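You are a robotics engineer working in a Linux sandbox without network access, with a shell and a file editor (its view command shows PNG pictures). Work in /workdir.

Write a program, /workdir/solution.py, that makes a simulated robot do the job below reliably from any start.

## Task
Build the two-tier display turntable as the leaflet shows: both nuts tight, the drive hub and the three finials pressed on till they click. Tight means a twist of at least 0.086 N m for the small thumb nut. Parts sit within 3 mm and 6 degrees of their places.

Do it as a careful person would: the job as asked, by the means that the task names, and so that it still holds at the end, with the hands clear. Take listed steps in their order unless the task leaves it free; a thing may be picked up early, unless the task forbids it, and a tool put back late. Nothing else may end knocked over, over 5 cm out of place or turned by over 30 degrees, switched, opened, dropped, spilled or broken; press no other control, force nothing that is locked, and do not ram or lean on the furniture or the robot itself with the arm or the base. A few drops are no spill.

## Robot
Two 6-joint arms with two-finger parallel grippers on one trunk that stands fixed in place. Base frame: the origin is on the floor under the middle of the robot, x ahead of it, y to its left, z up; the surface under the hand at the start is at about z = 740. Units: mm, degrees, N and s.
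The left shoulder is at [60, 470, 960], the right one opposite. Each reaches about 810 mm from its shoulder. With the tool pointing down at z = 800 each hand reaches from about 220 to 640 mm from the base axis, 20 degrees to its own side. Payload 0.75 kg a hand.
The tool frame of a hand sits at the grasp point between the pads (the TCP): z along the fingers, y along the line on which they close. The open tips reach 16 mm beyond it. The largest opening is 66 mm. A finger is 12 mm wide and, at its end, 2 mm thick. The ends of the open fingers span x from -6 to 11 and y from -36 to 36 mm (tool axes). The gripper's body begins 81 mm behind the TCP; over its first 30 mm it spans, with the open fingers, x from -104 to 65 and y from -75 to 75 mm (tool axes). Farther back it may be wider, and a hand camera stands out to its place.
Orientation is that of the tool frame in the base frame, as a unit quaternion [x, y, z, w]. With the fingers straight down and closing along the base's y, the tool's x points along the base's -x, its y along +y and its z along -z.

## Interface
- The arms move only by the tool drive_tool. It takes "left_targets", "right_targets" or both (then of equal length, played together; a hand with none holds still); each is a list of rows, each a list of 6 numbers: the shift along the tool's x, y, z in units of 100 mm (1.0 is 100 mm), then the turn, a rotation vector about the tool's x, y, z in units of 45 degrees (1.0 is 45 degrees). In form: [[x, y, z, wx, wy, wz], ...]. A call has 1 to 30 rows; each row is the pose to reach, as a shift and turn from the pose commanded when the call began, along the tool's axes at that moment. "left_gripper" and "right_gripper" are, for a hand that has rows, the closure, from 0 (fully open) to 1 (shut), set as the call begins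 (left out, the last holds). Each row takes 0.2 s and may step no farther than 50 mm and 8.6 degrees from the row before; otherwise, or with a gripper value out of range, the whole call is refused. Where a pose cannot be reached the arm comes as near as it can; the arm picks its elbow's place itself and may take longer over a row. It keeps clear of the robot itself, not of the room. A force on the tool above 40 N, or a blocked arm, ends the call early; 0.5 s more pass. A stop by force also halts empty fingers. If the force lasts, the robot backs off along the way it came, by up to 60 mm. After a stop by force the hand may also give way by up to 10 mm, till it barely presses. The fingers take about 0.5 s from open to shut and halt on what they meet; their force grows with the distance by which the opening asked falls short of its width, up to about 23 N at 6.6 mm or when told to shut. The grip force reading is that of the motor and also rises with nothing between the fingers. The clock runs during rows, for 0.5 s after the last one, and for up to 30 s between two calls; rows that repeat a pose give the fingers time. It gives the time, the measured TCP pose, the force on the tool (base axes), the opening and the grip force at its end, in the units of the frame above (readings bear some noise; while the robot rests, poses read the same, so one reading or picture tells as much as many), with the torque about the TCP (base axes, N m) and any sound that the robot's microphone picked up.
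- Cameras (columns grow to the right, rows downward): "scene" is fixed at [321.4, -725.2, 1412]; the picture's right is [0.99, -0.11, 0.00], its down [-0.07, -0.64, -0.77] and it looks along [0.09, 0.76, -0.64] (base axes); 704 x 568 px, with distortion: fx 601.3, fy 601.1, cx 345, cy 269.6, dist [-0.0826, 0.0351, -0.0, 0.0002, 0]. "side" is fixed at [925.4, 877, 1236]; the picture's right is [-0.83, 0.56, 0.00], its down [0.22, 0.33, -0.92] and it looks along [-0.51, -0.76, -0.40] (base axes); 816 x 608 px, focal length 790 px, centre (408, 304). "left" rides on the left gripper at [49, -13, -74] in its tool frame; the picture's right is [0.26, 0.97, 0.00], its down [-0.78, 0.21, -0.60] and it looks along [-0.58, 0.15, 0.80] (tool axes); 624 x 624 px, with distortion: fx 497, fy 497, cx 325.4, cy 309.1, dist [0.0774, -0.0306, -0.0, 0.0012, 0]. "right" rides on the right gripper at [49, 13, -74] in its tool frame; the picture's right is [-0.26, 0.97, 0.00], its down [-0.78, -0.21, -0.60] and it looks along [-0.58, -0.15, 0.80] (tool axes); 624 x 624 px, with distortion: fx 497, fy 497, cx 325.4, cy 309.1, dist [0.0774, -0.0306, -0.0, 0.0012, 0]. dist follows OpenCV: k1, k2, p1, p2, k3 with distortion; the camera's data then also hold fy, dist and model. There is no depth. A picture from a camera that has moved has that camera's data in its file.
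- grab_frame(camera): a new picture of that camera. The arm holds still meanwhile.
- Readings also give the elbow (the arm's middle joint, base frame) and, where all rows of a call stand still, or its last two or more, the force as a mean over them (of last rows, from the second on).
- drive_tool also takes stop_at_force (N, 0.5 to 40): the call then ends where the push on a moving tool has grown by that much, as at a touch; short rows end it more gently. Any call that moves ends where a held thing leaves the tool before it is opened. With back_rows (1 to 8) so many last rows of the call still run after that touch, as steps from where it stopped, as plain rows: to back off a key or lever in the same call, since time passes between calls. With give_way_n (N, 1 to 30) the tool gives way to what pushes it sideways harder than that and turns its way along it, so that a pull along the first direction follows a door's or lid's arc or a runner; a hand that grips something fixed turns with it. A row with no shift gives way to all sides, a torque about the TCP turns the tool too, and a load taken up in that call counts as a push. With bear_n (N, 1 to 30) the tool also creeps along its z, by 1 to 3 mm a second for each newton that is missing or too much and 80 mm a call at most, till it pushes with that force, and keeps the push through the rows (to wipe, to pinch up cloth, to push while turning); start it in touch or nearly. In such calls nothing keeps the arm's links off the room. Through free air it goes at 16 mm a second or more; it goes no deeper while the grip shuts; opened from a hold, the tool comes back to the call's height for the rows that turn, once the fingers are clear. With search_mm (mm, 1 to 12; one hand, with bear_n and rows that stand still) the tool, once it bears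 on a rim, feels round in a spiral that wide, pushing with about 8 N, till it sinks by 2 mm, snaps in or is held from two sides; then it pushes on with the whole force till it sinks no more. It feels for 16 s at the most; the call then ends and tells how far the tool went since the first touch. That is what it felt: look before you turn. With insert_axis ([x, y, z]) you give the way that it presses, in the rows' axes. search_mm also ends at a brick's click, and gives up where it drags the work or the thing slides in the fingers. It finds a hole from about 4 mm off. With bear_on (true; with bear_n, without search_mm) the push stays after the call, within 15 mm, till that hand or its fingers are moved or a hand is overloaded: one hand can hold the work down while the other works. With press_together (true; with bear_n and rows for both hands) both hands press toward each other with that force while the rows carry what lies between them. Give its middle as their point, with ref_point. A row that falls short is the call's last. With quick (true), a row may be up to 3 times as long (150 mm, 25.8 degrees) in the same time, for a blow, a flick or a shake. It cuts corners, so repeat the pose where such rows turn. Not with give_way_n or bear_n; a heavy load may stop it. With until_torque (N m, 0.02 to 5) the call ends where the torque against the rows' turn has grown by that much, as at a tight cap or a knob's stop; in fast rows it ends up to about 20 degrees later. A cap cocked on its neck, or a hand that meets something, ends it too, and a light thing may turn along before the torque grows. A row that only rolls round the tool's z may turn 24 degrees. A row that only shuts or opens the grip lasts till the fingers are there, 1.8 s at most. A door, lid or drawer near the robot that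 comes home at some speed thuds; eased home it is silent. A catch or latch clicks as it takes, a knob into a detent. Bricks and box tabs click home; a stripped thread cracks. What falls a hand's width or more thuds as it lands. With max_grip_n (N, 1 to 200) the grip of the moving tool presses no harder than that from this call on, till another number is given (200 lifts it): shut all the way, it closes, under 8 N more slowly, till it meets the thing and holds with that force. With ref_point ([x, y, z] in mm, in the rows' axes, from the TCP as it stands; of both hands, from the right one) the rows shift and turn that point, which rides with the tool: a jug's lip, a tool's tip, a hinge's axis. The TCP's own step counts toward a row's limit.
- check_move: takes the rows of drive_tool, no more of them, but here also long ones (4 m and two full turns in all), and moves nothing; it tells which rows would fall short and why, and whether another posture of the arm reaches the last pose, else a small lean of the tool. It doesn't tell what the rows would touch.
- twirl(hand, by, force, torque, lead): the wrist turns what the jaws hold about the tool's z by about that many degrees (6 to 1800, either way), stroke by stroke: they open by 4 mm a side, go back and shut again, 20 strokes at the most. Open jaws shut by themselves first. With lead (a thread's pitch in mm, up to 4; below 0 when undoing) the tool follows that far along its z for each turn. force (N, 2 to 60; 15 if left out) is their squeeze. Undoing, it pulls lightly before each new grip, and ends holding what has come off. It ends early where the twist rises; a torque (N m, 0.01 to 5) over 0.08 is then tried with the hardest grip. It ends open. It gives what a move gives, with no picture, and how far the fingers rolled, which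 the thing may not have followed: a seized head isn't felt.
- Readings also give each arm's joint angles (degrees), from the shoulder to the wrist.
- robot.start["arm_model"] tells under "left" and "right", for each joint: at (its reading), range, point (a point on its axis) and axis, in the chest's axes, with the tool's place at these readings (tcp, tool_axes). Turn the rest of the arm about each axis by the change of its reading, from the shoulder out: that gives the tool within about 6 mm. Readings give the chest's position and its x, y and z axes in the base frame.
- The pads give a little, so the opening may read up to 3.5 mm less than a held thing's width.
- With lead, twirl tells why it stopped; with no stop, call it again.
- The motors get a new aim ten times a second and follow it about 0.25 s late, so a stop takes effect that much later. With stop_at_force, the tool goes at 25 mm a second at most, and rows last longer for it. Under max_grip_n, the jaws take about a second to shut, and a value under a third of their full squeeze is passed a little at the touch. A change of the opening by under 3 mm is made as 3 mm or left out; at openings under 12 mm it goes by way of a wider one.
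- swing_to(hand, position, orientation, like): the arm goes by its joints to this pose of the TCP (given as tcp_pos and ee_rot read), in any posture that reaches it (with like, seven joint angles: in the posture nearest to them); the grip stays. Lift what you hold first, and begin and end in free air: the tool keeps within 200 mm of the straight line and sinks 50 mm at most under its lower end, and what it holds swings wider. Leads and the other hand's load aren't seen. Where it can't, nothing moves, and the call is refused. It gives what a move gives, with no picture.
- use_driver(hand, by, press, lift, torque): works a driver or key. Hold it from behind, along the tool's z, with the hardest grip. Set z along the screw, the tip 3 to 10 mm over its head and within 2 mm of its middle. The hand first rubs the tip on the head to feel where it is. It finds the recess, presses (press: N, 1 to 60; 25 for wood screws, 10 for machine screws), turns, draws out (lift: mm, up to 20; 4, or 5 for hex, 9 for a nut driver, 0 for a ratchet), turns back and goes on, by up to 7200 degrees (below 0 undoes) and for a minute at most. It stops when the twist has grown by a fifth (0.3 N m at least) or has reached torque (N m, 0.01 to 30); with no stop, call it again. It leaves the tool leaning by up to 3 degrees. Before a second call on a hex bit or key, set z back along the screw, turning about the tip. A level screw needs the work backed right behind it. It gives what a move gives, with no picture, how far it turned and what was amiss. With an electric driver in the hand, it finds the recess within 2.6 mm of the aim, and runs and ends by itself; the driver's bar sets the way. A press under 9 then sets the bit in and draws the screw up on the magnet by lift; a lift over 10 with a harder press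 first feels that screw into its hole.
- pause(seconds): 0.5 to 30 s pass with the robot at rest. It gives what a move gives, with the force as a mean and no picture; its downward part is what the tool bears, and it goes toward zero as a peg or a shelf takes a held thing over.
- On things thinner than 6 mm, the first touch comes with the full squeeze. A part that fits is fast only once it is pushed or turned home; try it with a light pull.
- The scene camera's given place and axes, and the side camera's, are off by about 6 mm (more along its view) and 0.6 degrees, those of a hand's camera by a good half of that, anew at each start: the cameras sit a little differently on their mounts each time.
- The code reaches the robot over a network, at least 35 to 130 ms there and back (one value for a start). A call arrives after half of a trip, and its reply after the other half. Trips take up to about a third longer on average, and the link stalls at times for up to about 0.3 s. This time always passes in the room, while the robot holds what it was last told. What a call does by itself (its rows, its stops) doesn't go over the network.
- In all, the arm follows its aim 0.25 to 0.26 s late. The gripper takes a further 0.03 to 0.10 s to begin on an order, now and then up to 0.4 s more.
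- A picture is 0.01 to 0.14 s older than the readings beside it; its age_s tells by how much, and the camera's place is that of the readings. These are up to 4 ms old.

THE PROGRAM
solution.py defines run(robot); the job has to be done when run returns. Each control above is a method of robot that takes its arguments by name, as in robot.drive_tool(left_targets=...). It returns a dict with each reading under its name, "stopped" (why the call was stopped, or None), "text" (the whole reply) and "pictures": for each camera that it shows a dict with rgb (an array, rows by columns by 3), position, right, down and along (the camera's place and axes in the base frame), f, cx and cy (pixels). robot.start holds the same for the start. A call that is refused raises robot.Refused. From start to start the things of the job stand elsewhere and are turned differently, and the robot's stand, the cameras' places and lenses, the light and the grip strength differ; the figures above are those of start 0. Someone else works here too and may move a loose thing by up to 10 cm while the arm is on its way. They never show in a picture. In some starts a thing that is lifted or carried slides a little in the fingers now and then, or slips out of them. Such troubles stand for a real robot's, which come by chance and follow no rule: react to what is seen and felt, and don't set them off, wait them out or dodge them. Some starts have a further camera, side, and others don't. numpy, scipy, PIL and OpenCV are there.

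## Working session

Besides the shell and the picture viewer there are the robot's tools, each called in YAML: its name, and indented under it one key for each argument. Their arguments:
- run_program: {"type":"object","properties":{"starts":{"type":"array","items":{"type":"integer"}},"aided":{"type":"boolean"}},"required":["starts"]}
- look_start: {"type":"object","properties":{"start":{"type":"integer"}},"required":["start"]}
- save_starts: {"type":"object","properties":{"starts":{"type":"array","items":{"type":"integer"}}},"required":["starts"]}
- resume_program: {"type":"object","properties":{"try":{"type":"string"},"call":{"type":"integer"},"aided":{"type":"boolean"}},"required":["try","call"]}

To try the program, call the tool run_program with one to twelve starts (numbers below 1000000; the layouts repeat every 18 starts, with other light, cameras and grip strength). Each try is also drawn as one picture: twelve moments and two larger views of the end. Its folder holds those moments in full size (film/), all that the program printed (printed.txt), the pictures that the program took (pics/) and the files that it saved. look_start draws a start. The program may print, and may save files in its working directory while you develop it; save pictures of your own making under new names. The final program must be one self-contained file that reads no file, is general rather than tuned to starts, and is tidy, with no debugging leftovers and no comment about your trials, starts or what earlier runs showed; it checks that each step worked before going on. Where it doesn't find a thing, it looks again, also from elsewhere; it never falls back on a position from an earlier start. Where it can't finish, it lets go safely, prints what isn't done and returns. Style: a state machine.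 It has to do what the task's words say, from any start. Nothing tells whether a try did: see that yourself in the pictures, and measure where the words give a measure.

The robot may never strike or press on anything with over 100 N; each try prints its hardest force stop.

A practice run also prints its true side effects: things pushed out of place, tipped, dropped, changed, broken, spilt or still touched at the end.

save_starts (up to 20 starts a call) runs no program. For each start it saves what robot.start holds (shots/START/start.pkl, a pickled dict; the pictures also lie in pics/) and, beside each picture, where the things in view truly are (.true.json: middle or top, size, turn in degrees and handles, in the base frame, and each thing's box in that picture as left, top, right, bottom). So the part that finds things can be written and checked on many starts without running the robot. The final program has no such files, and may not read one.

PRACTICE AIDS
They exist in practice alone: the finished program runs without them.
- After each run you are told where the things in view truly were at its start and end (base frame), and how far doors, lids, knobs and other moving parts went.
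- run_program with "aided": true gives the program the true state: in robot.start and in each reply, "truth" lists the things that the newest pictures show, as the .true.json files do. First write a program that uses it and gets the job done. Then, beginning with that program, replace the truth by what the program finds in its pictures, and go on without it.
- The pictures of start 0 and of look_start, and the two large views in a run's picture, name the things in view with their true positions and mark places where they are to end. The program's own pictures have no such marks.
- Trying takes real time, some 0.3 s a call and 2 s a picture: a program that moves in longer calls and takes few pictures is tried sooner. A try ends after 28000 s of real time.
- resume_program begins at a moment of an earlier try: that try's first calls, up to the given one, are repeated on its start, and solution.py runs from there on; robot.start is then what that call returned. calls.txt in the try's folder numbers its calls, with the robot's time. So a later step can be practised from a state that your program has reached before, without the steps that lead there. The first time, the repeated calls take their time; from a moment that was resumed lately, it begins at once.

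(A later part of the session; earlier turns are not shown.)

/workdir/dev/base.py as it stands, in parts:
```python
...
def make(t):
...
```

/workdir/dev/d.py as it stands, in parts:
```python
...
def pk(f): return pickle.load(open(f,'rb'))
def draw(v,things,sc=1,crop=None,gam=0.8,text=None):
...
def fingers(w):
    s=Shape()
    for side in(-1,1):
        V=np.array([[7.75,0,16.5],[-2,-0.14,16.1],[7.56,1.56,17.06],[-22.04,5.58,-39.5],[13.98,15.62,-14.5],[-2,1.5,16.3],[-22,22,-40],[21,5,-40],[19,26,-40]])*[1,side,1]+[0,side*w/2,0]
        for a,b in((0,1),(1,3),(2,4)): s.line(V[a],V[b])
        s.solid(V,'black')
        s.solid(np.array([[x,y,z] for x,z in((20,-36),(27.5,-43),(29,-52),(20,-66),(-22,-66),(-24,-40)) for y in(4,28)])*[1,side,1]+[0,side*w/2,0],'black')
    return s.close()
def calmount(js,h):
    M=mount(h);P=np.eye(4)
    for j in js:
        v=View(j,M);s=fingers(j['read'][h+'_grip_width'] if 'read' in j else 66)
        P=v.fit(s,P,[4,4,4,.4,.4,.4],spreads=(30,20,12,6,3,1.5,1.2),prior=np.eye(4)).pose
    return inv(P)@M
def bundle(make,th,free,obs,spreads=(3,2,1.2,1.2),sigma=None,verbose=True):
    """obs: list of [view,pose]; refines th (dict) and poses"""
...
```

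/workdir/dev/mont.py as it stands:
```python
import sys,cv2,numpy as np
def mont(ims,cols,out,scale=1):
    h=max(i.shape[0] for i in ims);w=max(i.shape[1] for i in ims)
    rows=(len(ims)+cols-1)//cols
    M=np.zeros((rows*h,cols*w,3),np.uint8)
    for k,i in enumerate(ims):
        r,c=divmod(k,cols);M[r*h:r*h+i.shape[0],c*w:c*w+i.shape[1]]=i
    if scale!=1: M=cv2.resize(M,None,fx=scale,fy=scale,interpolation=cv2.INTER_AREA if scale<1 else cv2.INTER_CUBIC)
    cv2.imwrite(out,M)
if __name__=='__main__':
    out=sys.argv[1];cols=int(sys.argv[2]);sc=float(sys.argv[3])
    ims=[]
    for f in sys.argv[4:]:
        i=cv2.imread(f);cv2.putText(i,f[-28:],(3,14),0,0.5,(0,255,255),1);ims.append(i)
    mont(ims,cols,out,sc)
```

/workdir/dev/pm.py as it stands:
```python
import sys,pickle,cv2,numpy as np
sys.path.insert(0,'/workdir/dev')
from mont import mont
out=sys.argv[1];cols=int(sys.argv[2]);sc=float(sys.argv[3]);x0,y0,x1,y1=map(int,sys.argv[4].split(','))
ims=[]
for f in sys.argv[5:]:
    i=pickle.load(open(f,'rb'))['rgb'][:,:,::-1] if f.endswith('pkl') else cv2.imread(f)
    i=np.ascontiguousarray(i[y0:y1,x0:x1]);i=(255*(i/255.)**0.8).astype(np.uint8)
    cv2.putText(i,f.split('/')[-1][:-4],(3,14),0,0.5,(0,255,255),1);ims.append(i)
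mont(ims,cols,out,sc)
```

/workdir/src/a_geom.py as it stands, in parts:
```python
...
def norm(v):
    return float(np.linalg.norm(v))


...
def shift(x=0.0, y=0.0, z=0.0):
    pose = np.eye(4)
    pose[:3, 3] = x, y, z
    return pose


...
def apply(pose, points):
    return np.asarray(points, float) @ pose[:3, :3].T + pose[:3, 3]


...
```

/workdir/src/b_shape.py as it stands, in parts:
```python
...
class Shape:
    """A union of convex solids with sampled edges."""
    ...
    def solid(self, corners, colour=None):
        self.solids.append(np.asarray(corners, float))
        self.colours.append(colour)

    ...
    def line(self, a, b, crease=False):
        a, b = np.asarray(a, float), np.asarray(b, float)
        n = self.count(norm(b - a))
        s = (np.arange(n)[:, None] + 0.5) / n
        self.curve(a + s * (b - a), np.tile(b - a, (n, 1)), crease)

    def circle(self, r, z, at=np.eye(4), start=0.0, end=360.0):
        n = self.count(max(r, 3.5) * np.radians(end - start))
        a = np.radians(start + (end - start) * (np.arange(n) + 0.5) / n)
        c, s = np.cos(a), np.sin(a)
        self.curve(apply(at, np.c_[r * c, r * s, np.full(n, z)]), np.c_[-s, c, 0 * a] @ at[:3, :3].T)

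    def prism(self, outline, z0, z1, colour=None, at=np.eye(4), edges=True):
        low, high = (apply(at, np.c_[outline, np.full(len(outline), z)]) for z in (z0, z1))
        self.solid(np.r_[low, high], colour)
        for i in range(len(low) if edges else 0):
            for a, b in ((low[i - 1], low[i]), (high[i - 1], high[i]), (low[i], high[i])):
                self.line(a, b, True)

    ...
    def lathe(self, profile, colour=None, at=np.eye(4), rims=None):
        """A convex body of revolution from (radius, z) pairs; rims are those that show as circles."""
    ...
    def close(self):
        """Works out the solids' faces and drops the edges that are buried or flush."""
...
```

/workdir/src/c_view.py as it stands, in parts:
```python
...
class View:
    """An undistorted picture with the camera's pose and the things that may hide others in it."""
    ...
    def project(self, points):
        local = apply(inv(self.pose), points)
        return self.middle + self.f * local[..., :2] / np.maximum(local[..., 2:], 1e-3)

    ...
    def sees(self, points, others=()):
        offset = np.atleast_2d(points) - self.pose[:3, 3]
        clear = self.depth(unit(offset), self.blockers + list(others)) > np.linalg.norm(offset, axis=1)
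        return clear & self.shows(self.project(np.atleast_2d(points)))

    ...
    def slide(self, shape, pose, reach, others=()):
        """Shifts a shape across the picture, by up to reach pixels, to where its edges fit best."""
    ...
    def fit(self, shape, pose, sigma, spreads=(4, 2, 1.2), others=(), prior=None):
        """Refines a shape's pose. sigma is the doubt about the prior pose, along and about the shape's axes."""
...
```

View /workdir/dev/v/a.png

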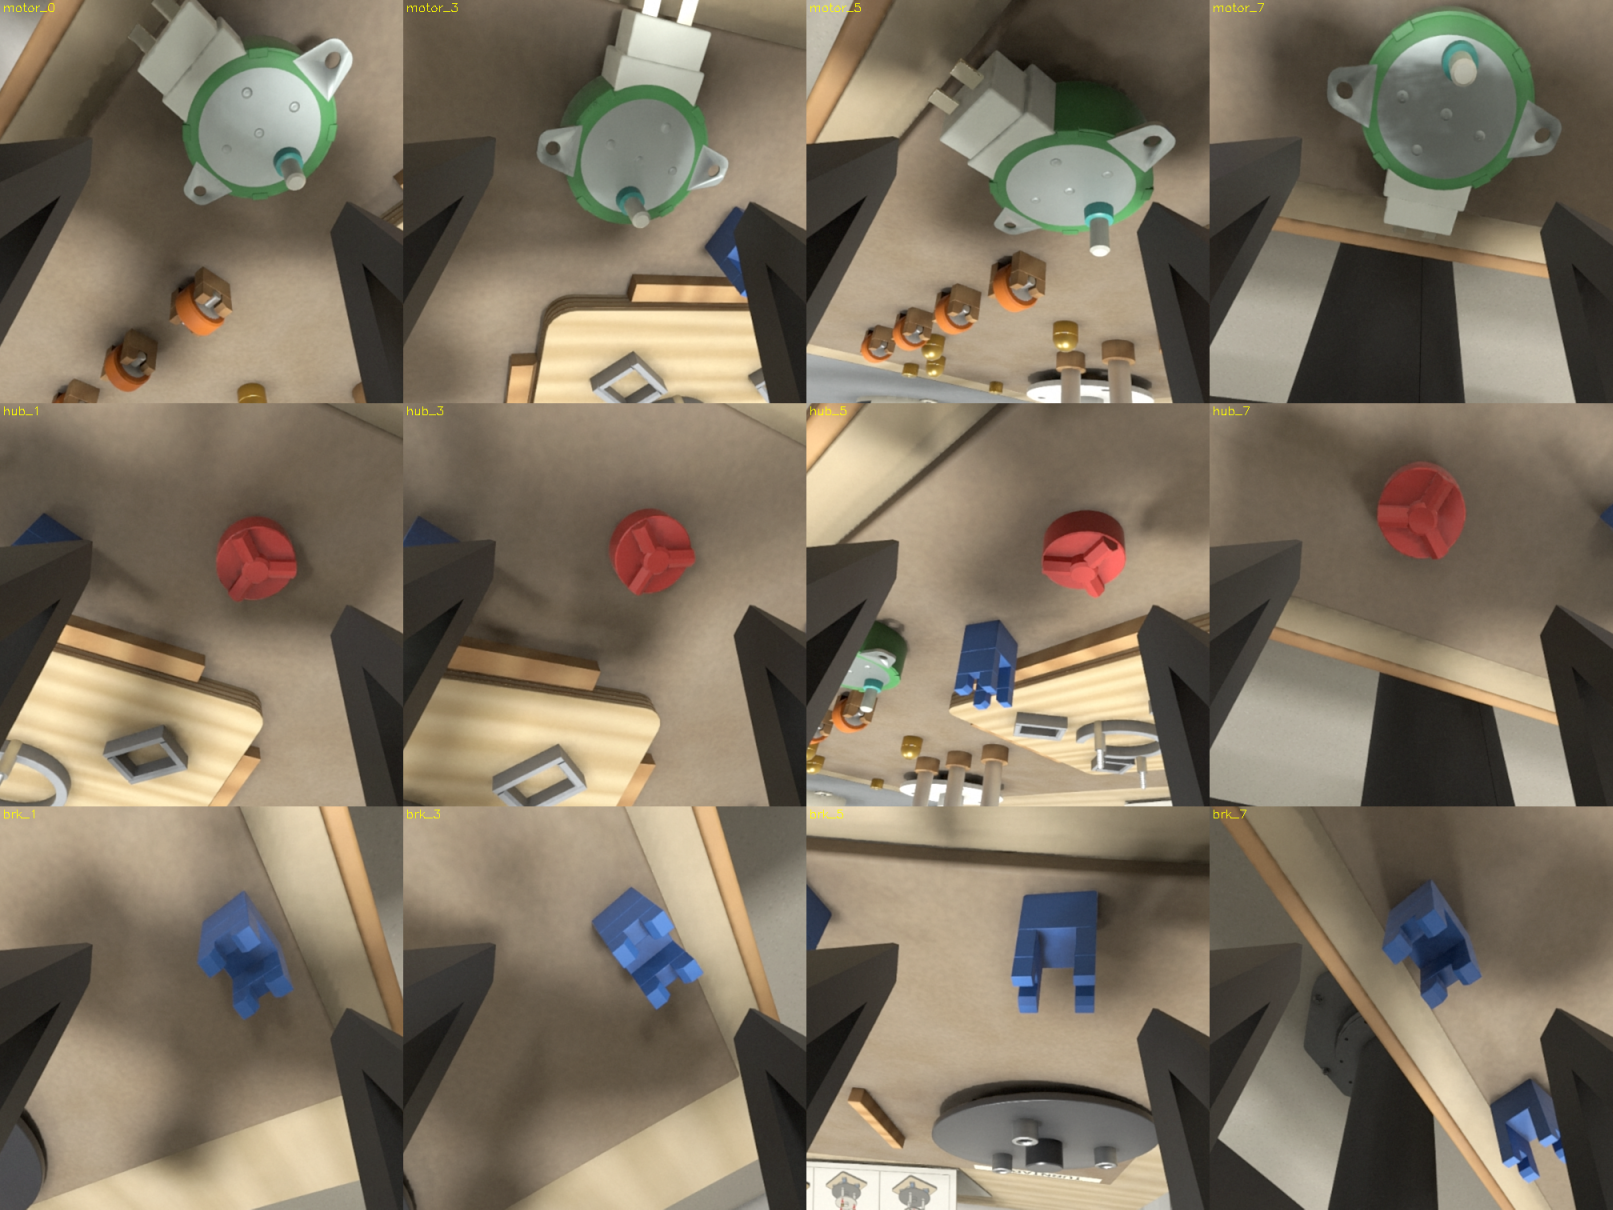

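View /workdir/dev/v/b.png

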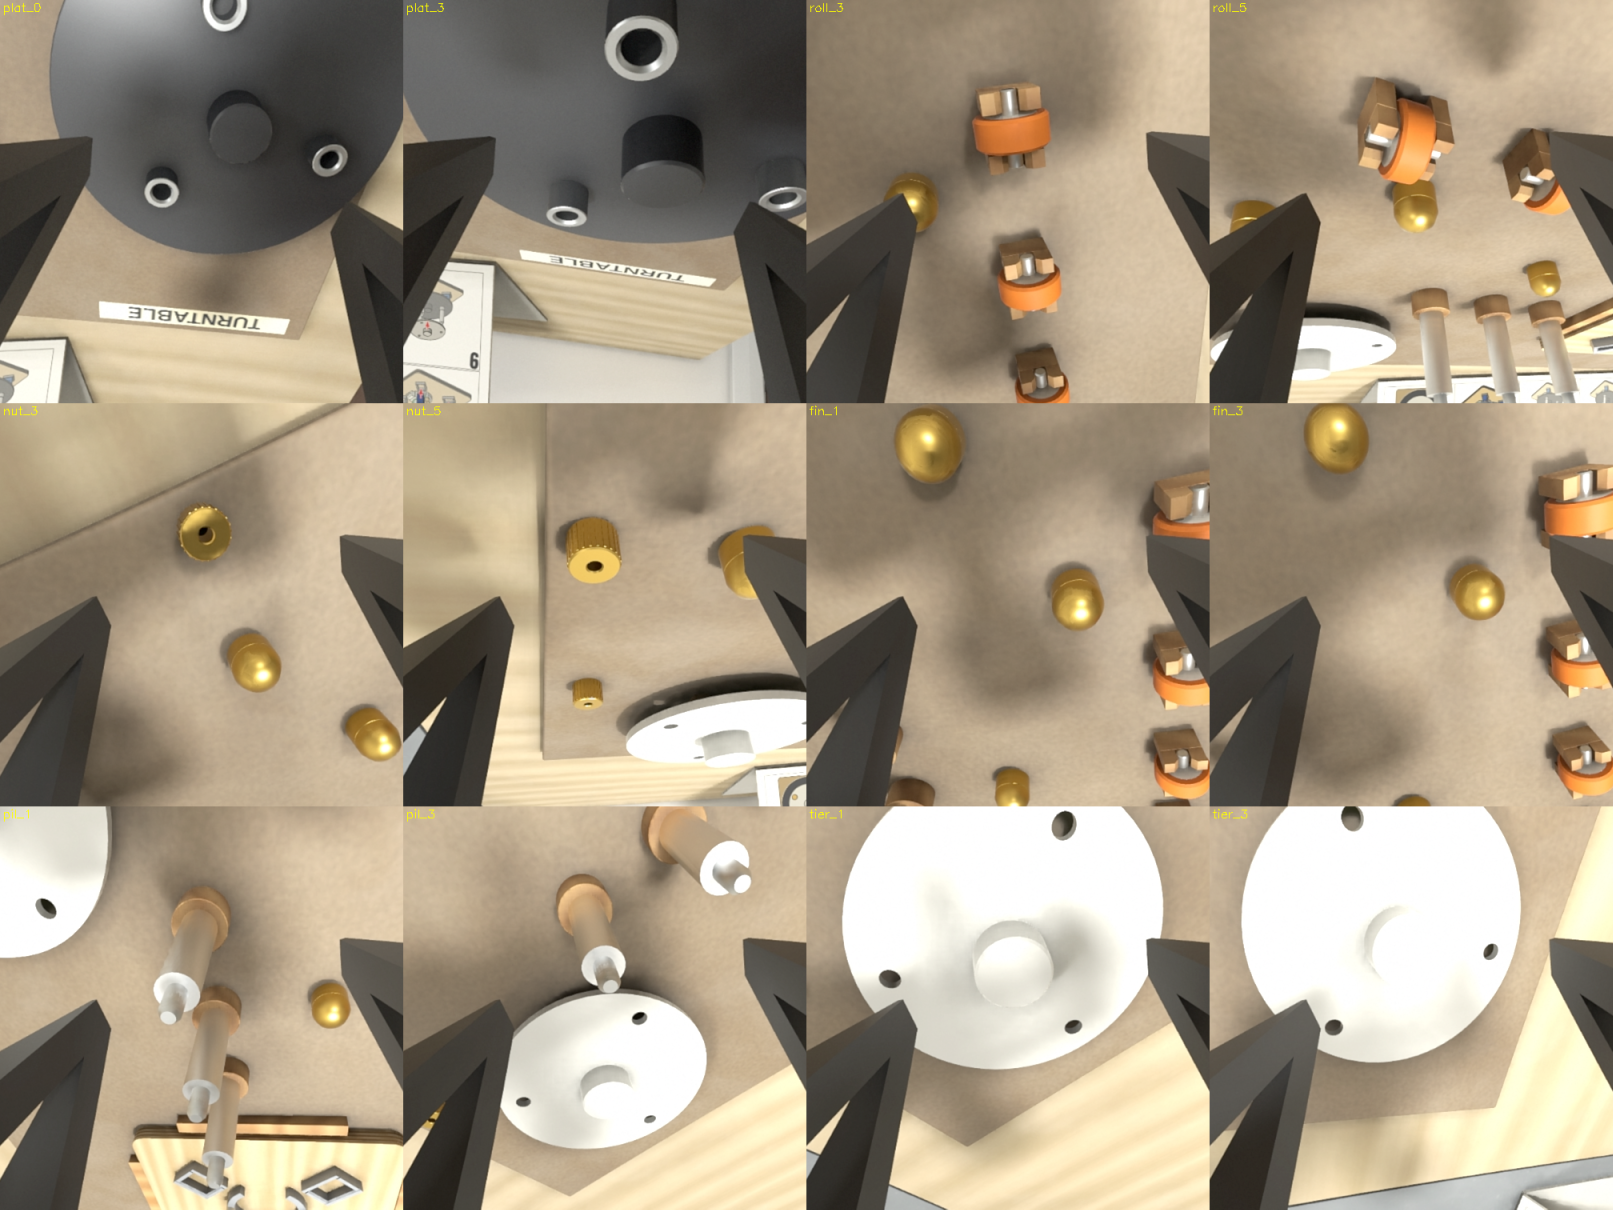

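View /workdir/dev/v/leaf.png

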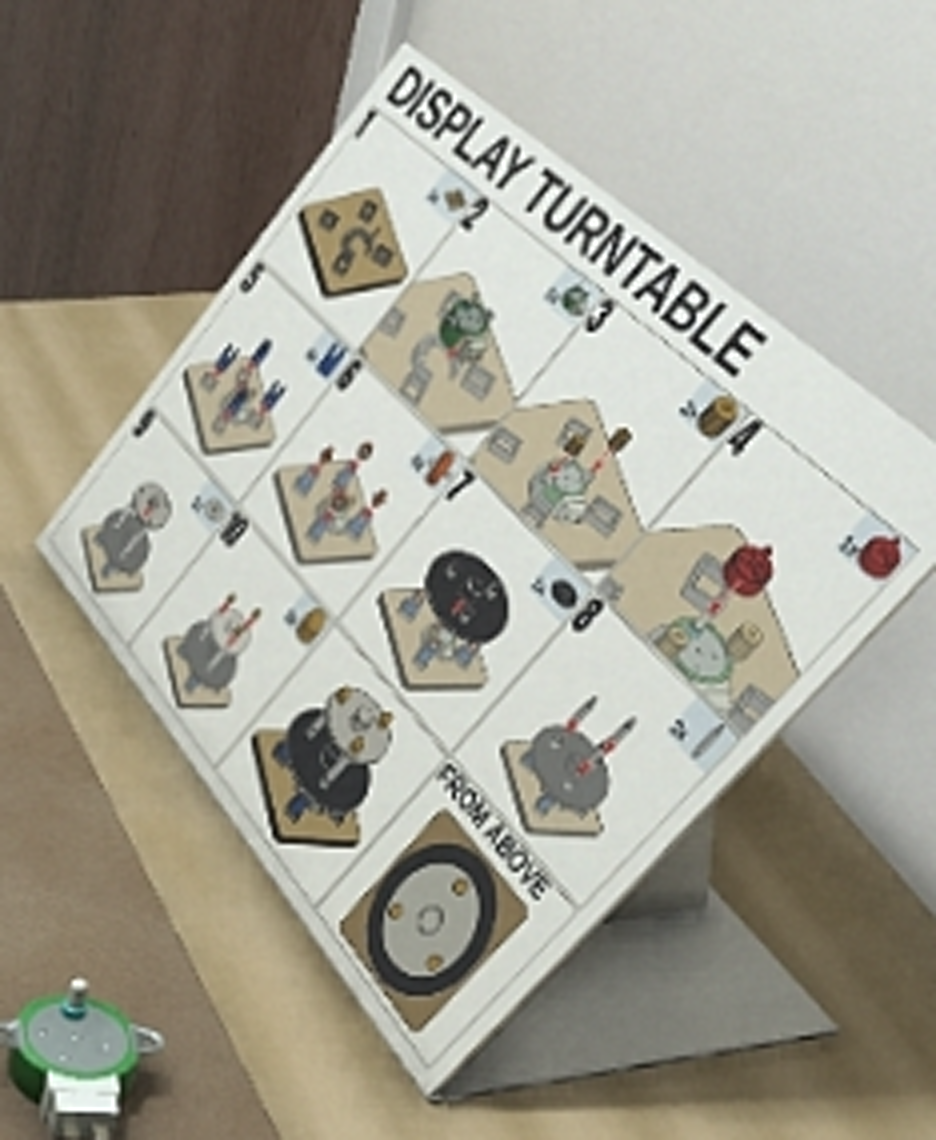

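```bash
cd /workdir; R=runs/007_start1; python dev/pm.py dev/v/a.png 2 1.3 0,0,624,460 $R/base_{36,05,12,60}.pkl; python - <<'E'
import sys;sys.path.insert(0,'dev')
from d import *
th,o,M=pk('dev/base1.pkl');print(th);print(np.round([x[-1] for x in o],2))
E
```

```text
{'h': 95, 'cr': np.float64(12.195107053901806), 't': np.float64(11.177765074443347), 'Rs': np.float64(69.6362250961688), 'a': np.float64(12.624978456549746), 'b': np.float64(9.592671801202805), 'wa': np.float64(2.3940665047192127), 'wb': np.float64(3.5637620659673486), 'sh': np.float64(7.590496583101177), 'cy': np.float64(-14.067624532709171), 'ri': np.float64(25.31430125218072), 'ro': np.float64(30.89048207151764), 'rh': np.float64(7.422679094964102), 'op': np.float64(37.125983473056856), 'sx': np.float64(28.81758300783114), 'sy': np.float64(-13.956018329459505), 'sr': np.float64(3.400945504980952), 's1': np.float64(18.37026088850547), 'tr': np.float64(2.009747252395628), 's2': np.float64(27.749319854537283), 's3': np.float64(29.649219656278884), 'tr2': np.float64(1.026375211535672), 'hy': np.float64(95.19514062695362)}
[0.31 0.32 0.61 0.6  0.56 0.53 0.63 0.55 0.32 0.6  0.55 0.59 0.34 0.63 0.54 0.54 0.54 0.54 0.61 0.62 0.33 0.55 0.35 0.62 0.36 0.61 0.52 0.6  0.58 0.51 0.51 0.58 0.35 0.61 0.63 0.6  0.53 0.51 0.53
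 0.52 0.52 0.53 0.52 0.51 0.55 0.33 0.54 0.55 0.53 0.53 0.53 0.53 0.53 0.49 0.34 0.47 0.33 0.25 0.34 0.64 0.4  0.33 0.42 0.42 0.26 0.25 0.34 0.44 0.38]
```

View /workdir/dev/v/a.png

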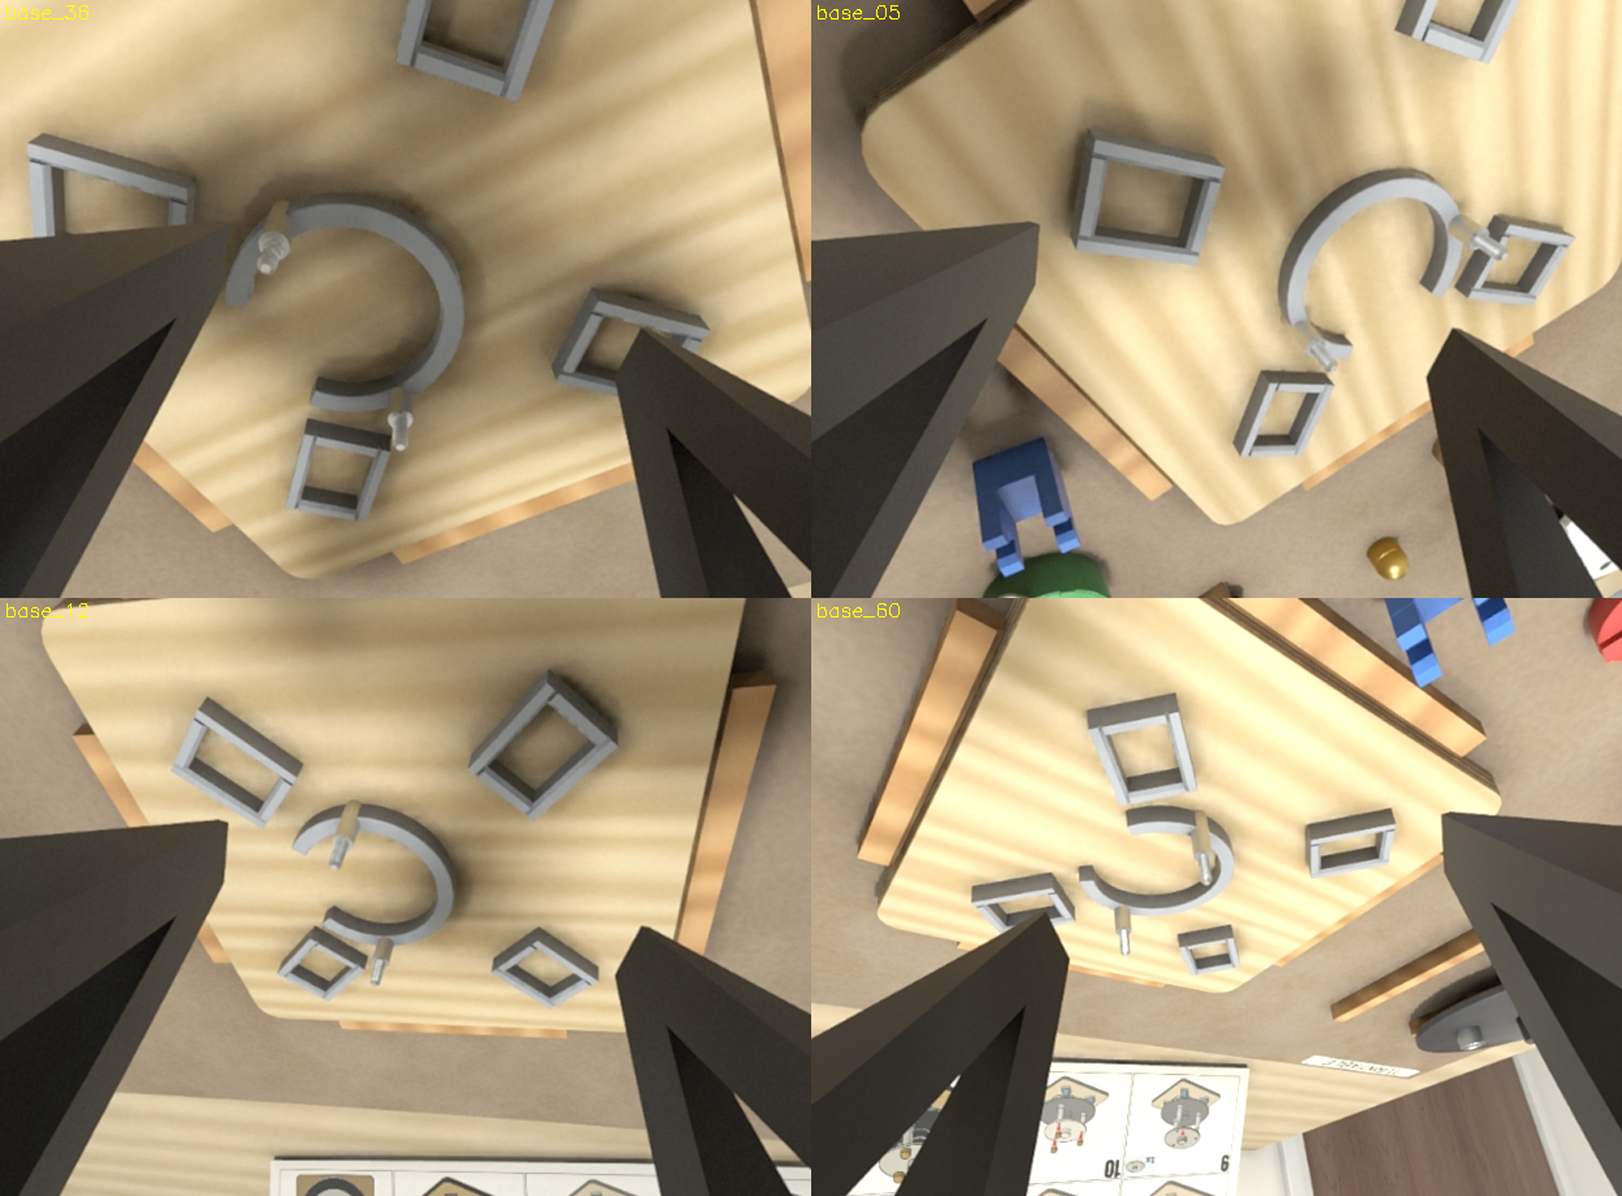

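```bash
cd /workdir; python - <<'E'
import sys;sys.path.insert(0,'dev')
from d import *
from base import make
th,o,M=pk('dev/base1.pkl');S=make(th)
D='runs/007_start1/'
ims=[]
for k,pt in ((5,None),(36,None),(3,None),(9,None),(13,None),(19,None)):
    j=pk(D+f'base_{k:02d}.pkl');v=View(j,o[k][4]);v.blockers=[(fingers(66),v.pose@inv(M['left']))]
    P=np.array([apply(rz(45+90*i),[70,0,4]) for i in range(4)]);uv=v.project(P);d=np.linalg.norm(P-v.pose[:3,3],axis=1)+1000*(~v.sees(P))+1000*(np.abs(uv-312).max(1)>250)
    c=uv[d.argmin()]
    ims.append(draw(v,[],3.3,(*c,80),text=str(k)));ims.append(draw(v,[(S,np.eye(4))],3.3,(*c,80)))
mont(ims[:6:2]+ims[1:6:2]+ims[6::2],3,'dev/v/a.png')
E
```

```text
(no output)
```

View /workdir/dev/v/a.png

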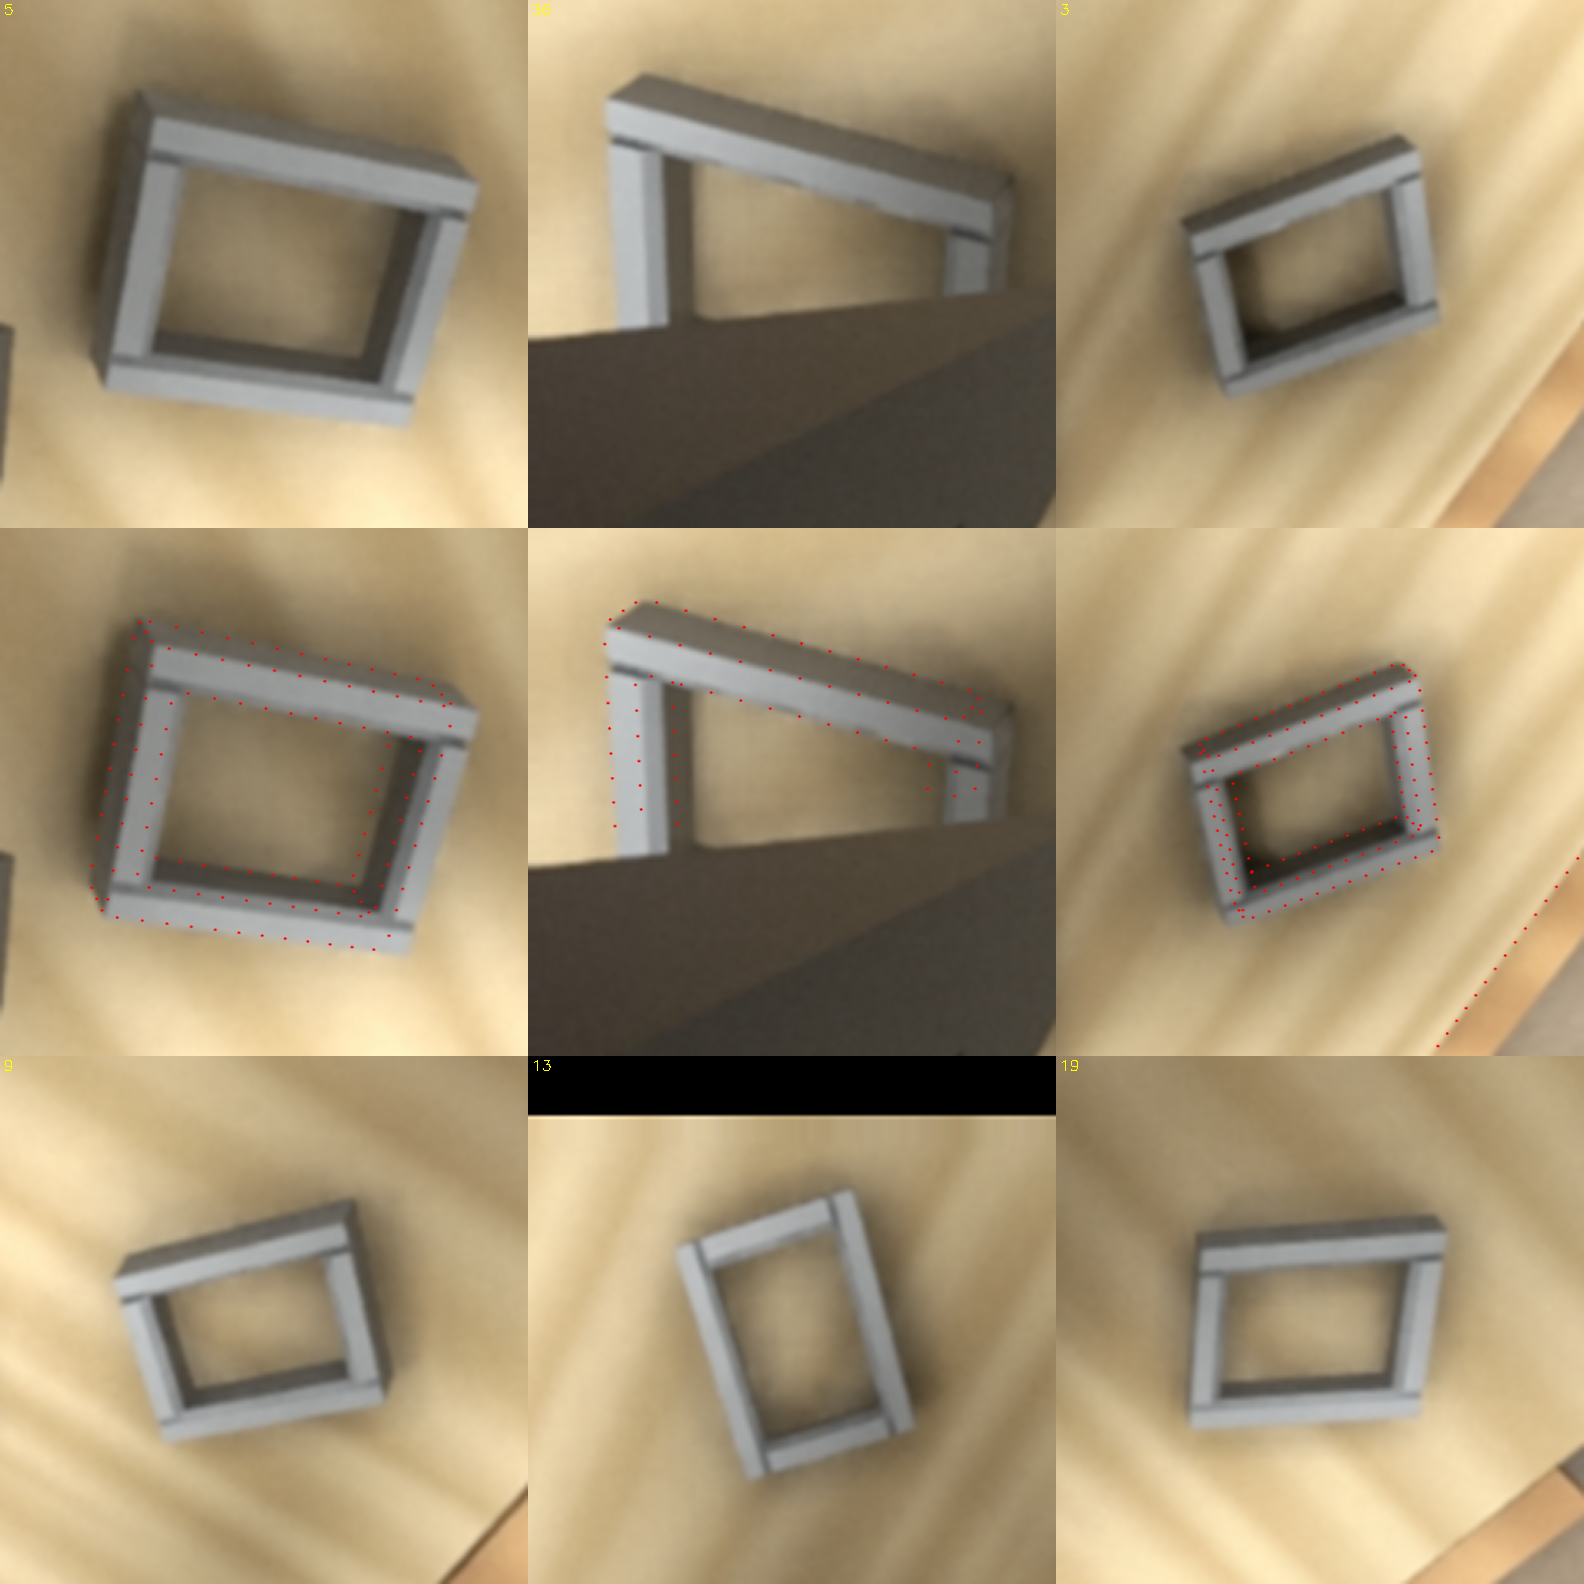

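```bash
cd /workdir; cat > dev/base.py <<'E'
from d import *
TH=dict(h=95,cr=12,t=11,Rs=71,a=12.6,b=9.6,w=3.5,ch=0.9,sh=7.6,cy=-14,ri=25.3,ro=31,rh=7.4,op=37,sx=28.8,sy=-14,sr=3.4,s1=18.4,tr=2,s2=27.8,s3=29.6,tr2=1.1,hy=95)
def make(t):
    t=type('T',(),t);s=Shape(2.5)
    pts=[]
    for k,(sx,sy) in enumerate(((1,1),(-1,1),(-1,-1),(1,-1))):
        at=shift(sx*(t.h-t.cr),sy*(t.hy-t.cr),0)
        s.circle(t.cr,0,at,90*k,90*k+90)
        a=np.radians(90*k+np.arange(4)*30);pts+=list(at[:2,3]+t.cr*np.c_[np.cos(a),np.sin(a)])
    for i in range(0,16,4):
        s.line(np.r_[pts[i-1],0],np.r_[pts[i],0])
    s.prism(np.array(pts),-t.t,0,edges=False)
    for k in range(4):
        at=rz(45+90*k)@shift(t.Rs,0,0)
        for i in range(4):
            a,b=(t.a,t.b) if i%2==0 else (t.b,t.a)
            f=at@rz(90*i)
            sec=[(0,0),(0,t.sh-t.ch),(t.ch,t.sh),(t.w,t.sh),(t.w,0)]
            s.solid(apply(f,[(a+x,sg*(b+x),z) for x,z in sec for sg in(-1,1)]),'grey')
            for x,z in sec[:2]+sec[3:]: s.line(apply(f,(a+x,-b-x,z)),apply(f,(a+x,b+x,z)))
            s.line(apply(f,(a+t.w,b+t.w,0)),apply(f,(a+t.w,b+t.w,t.sh)))
    at=shift(0,t.cy,0);A=np.linspace(-90+t.op,270-t.op,13)
    for r in(t.ri,t.ro):
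        for z in(0,t.rh): s.circle(r,z,at,A[0],A[-1])
    P=lambda r,a:(r*np.cos(np.radians(a)),r*np.sin(np.radians(a)))
    for a,b in zip(A,A[1:]): s.prism([P(t.ri+.55,a),P(t.ro,a),P(t.ro,b),P(t.ri+.55,b)],0,t.rh,'grey',at,False)
    for a in A[[0,-1]]:
        for z in(0,t.rh): s.line(apply(at,np.r_[P(t.ri,a),z]),apply(at,np.r_[P(t.ro,a),z]))
    for sg in(-1,1):
        at=shift(sg*t.sx,t.sy,0)
        s.lathe([(t.sr,0),(t.sr,t.s1)],None,at,[1]);s.lathe([(t.tr,t.s1),(t.tr,t.s2),(t.tr2,t.s3)],None,at,[2])
    return s.close()
if __name__=='__main__':
    D='runs/007_start1/';M={h:calmount([pk(D+f'fing_{h}_0.pkl')],h) for h in('left','right')}
    S=make(TH);obs=[];J=[]
    for f in sorted(glob.glob(D+'base_*.pkl')):
        j=pk(f);h=j['h'];v=View(j);v.blockers=[(fingers(j['read'][h+'_grip_width']),v.pose@inv(M[h]))]
        best=None
        for yaw in(0,-4,4):
          for dz in (0,-12,12,-24):
            if best is not None and best.score>0.6: continue
            p,sc=v.slide(S,shift(485,92,760+dz)@rz(yaw),60)
            F=v.fit(S,p,[20,20,20,6,6,6],(10,8,6,4,3,2,1.5))
            if best is None or F.score>best.score: best=F
        obs.append([v,best.pose,(),best.score]);J.append(j)
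    print(np.round([o[3] for o in obs],2))
    th=bundle(make,dict(TH),[k for k in TH if k not in('h','t')],[o for o in obs if o[3]>0.5],(3,2,2,1.2,1.2,1.2))
    S=make(th);F=[o[0].fit(S,o[1],[10]*6,(3,2,1.2,1.2)) for o in obs]
    pickle.dump((th,[(j['h'],j['read'],j['cmd'],o[0].given,inv(f.pose)@o[0].pose,f.score,f.information) for j,o,f in zip(J,obs,F)],M),open('dev/base1.pkl','wb'))
    print(np.round([f.score for f in F],2))
    mont([draw(obs[k][0],[(S,obs[k][1])],1.3) for k in(36,60)],2,'dev/v/a.png')
E
time python dev/base.py
```

```text
[0.49 0.51 0.57 0.56 0.54 0.51 0.59 0.54 0.53 0.6  0.54 0.57 0.55 0.58 0.53 0.52 0.5  0.52 0.61 0.58 0.51 0.52 0.49 0.58 0.59 0.59 0.5  0.58 0.53 0.53 0.47 0.53 0.5  0.57 0.59 0.57 0.51 0.52 0.53
 0.53 0.52 0.51 0.51 0.47 0.53 0.55 0.52 0.55 0.51 0.51 0.51 0.51 0.51 0.59 0.59 0.64 0.56 0.57 0.57 0.63 0.59 0.56 0.58 0.57 0.56 0.57 0.59 0.59 0.59]
3 score [0.5  0.55] step 0.44
2 score [0.54 0.58] step 0.13
2 score [0.54 0.59] step 0.05
1.2 score [0.54 0.59] step 0.03
1.2 score [0.54 0.59] step 0.02
1.2 score [0.54 0.59] step 0.01
cr=12.30(0.09) Rs=71.01(0.02) a=12.19(0.02) b=9.45(0.01) w=3.97(0.01) ch=1.28(0.03) sh=7.98(0.02) cy=-14.06(0.01) ri=25.33(0.01) ro=30.90(0.01) rh=7.76(0.02) op=37.33(0.07) sx=28.85(0.01) sy=-14.05(0.02) sr=3.38(0.01) s1=18.66(0.05) tr=2.05(0.02) s2=28.43(0.16) s3=30.18(0.04) tr2=0.98(0.02) hy=95.00(0.02)
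[0.55 0.58 0.59 0.6  0.59 0.54 0.61 0.59 0.58 0.61 0.59 0.59 0.59 0.59 0.58 0.57 0.56 0.58 0.63 0.59 0.57 0.57 0.55 0.61 0.61 0.61 0.55 0.62 0.57 0.59 0.54 0.57 0.56 0.61 0.6  0.61 0.57 0.58 0.6
 0.59 0.58 0.57 0.56 0.55 0.58 0.6  0.57 0.6  0.57 0.57 0.57 0.56 0.57 0.6  0.61 0.64 0.58 0.6  0.58 0.62 0.6  0.58 0.59 0.58 0.56 0.57 0.6  0.6  0.6 ]
real	1m35.400s
user	3m5.394s
sys	0m3.713s
```

View /workdir/dev/v/a.png

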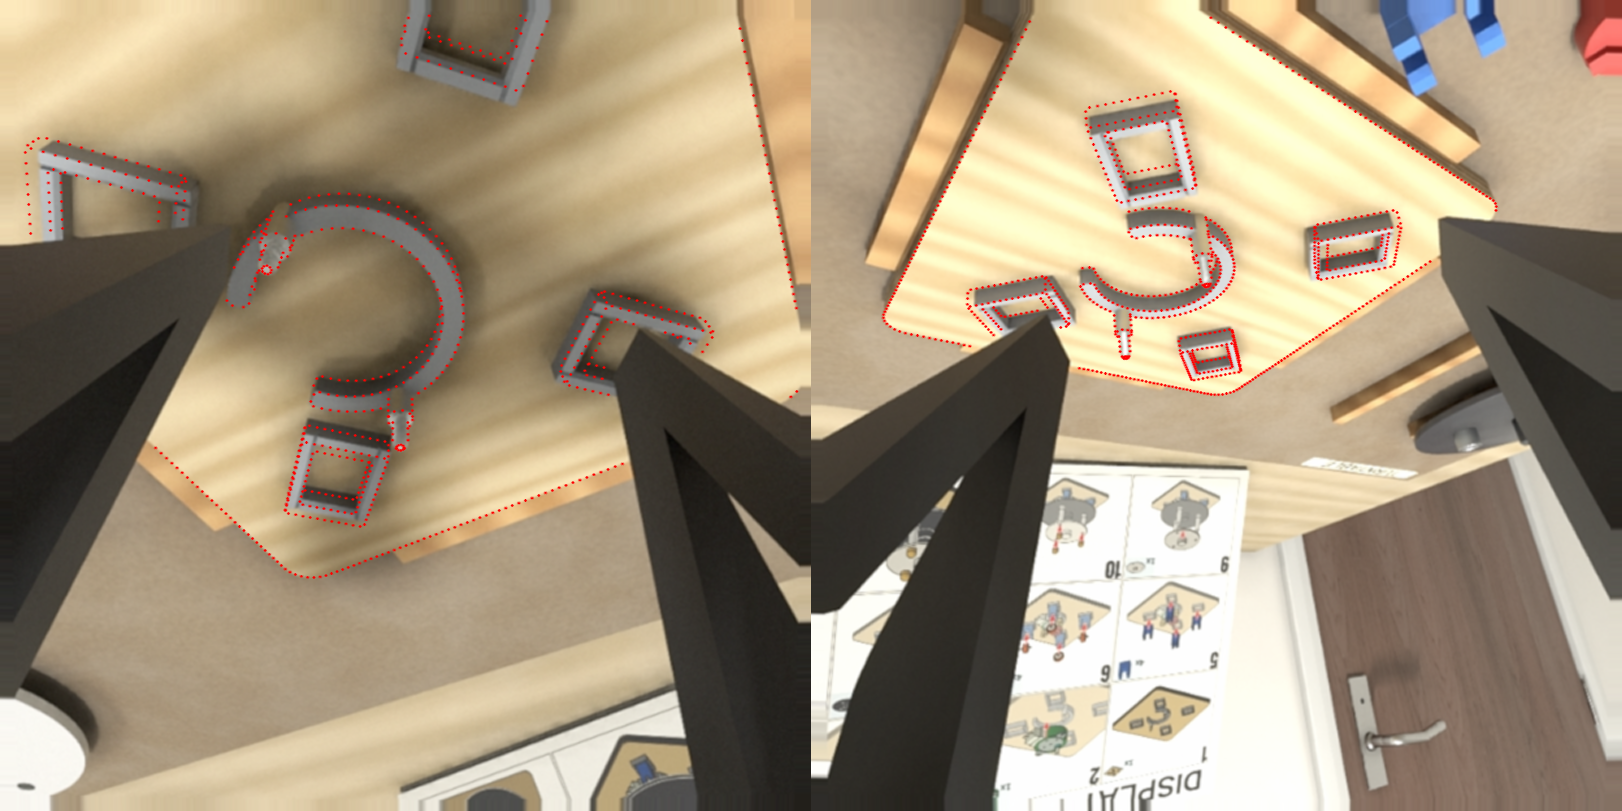

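```bash
cd /workdir; sed -i 's/Rs=71,a=12.6,b=9.6,w=3.5,ch=0.9,sh=7.6/Rs=68,a=12.4,b=9.4,w=4,ch=1.2,sh=8/' dev/base.py; export OMP_NUM_THREADS=1 OPENBLAS_NUM_THREADS=1; time python dev/base.py
```

```text
[0.66 0.68 0.76 0.73 0.7  0.68 0.75 0.71 0.72 0.75 0.69 0.73 0.73 0.74 0.69 0.7  0.65 0.66 0.76 0.74 0.69 0.67 0.66 0.74 0.74 0.75 0.69 0.76 0.69 0.71 0.66 0.71 0.7  0.74 0.72 0.74 0.66 0.67 0.68
 0.68 0.67 0.66 0.66 0.66 0.65 0.66 0.65 0.67 0.66 0.65 0.66 0.66 0.66 0.74 0.75 0.77 0.72 0.73 0.72 0.77 0.73 0.73 0.73 0.73 0.72 0.72 0.72 0.72 0.72]
3 score [0.64 0.71] step 0.51
2 score [0.67 0.73] step 0.08
2 score [0.68 0.73] step 0.02
1.2 score [0.68 0.73] step 0.02
1.2 score [0.68 0.73] step 0.01
1.2 score [0.68 0.73] step 0.0
cr=12.33(0.08) Rs=68.11(0.01) a=12.40(0.01) b=9.41(0.01) w=4.01(0.01) ch=1.20(0.02) sh=7.93(0.02) cy=-14.07(0.01) ri=25.32(0.01) ro=30.90(0.01) rh=7.73(0.02) op=37.33(0.07) sx=28.85(0.01) sy=-14.05(0.01) sr=3.38(0.01) s1=18.64(0.05) tr=2.03(0.02) s2=28.42(0.15) s3=30.15(0.03) tr2=0.98(0.02) hy=95.00(0.02)
[0.71 0.73 0.78 0.74 0.73 0.71 0.76 0.74 0.75 0.77 0.72 0.75 0.75 0.74 0.71 0.72 0.68 0.7  0.77 0.75 0.73 0.69 0.69 0.76 0.76 0.76 0.72 0.78 0.71 0.74 0.69 0.72 0.74 0.75 0.73 0.75 0.7  0.7  0.72
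 0.72 0.71 0.7  0.69 0.69 0.68 0.69 0.69 0.71 0.69 0.69 0.7  0.7  0.7  0.74 0.76 0.78 0.73 0.75 0.73 0.78 0.73 0.74 0.73 0.74 0.73 0.72 0.73 0.73 0.72]
real	0m24.663s
user	0m24.708s
sys	0m1.037s
```

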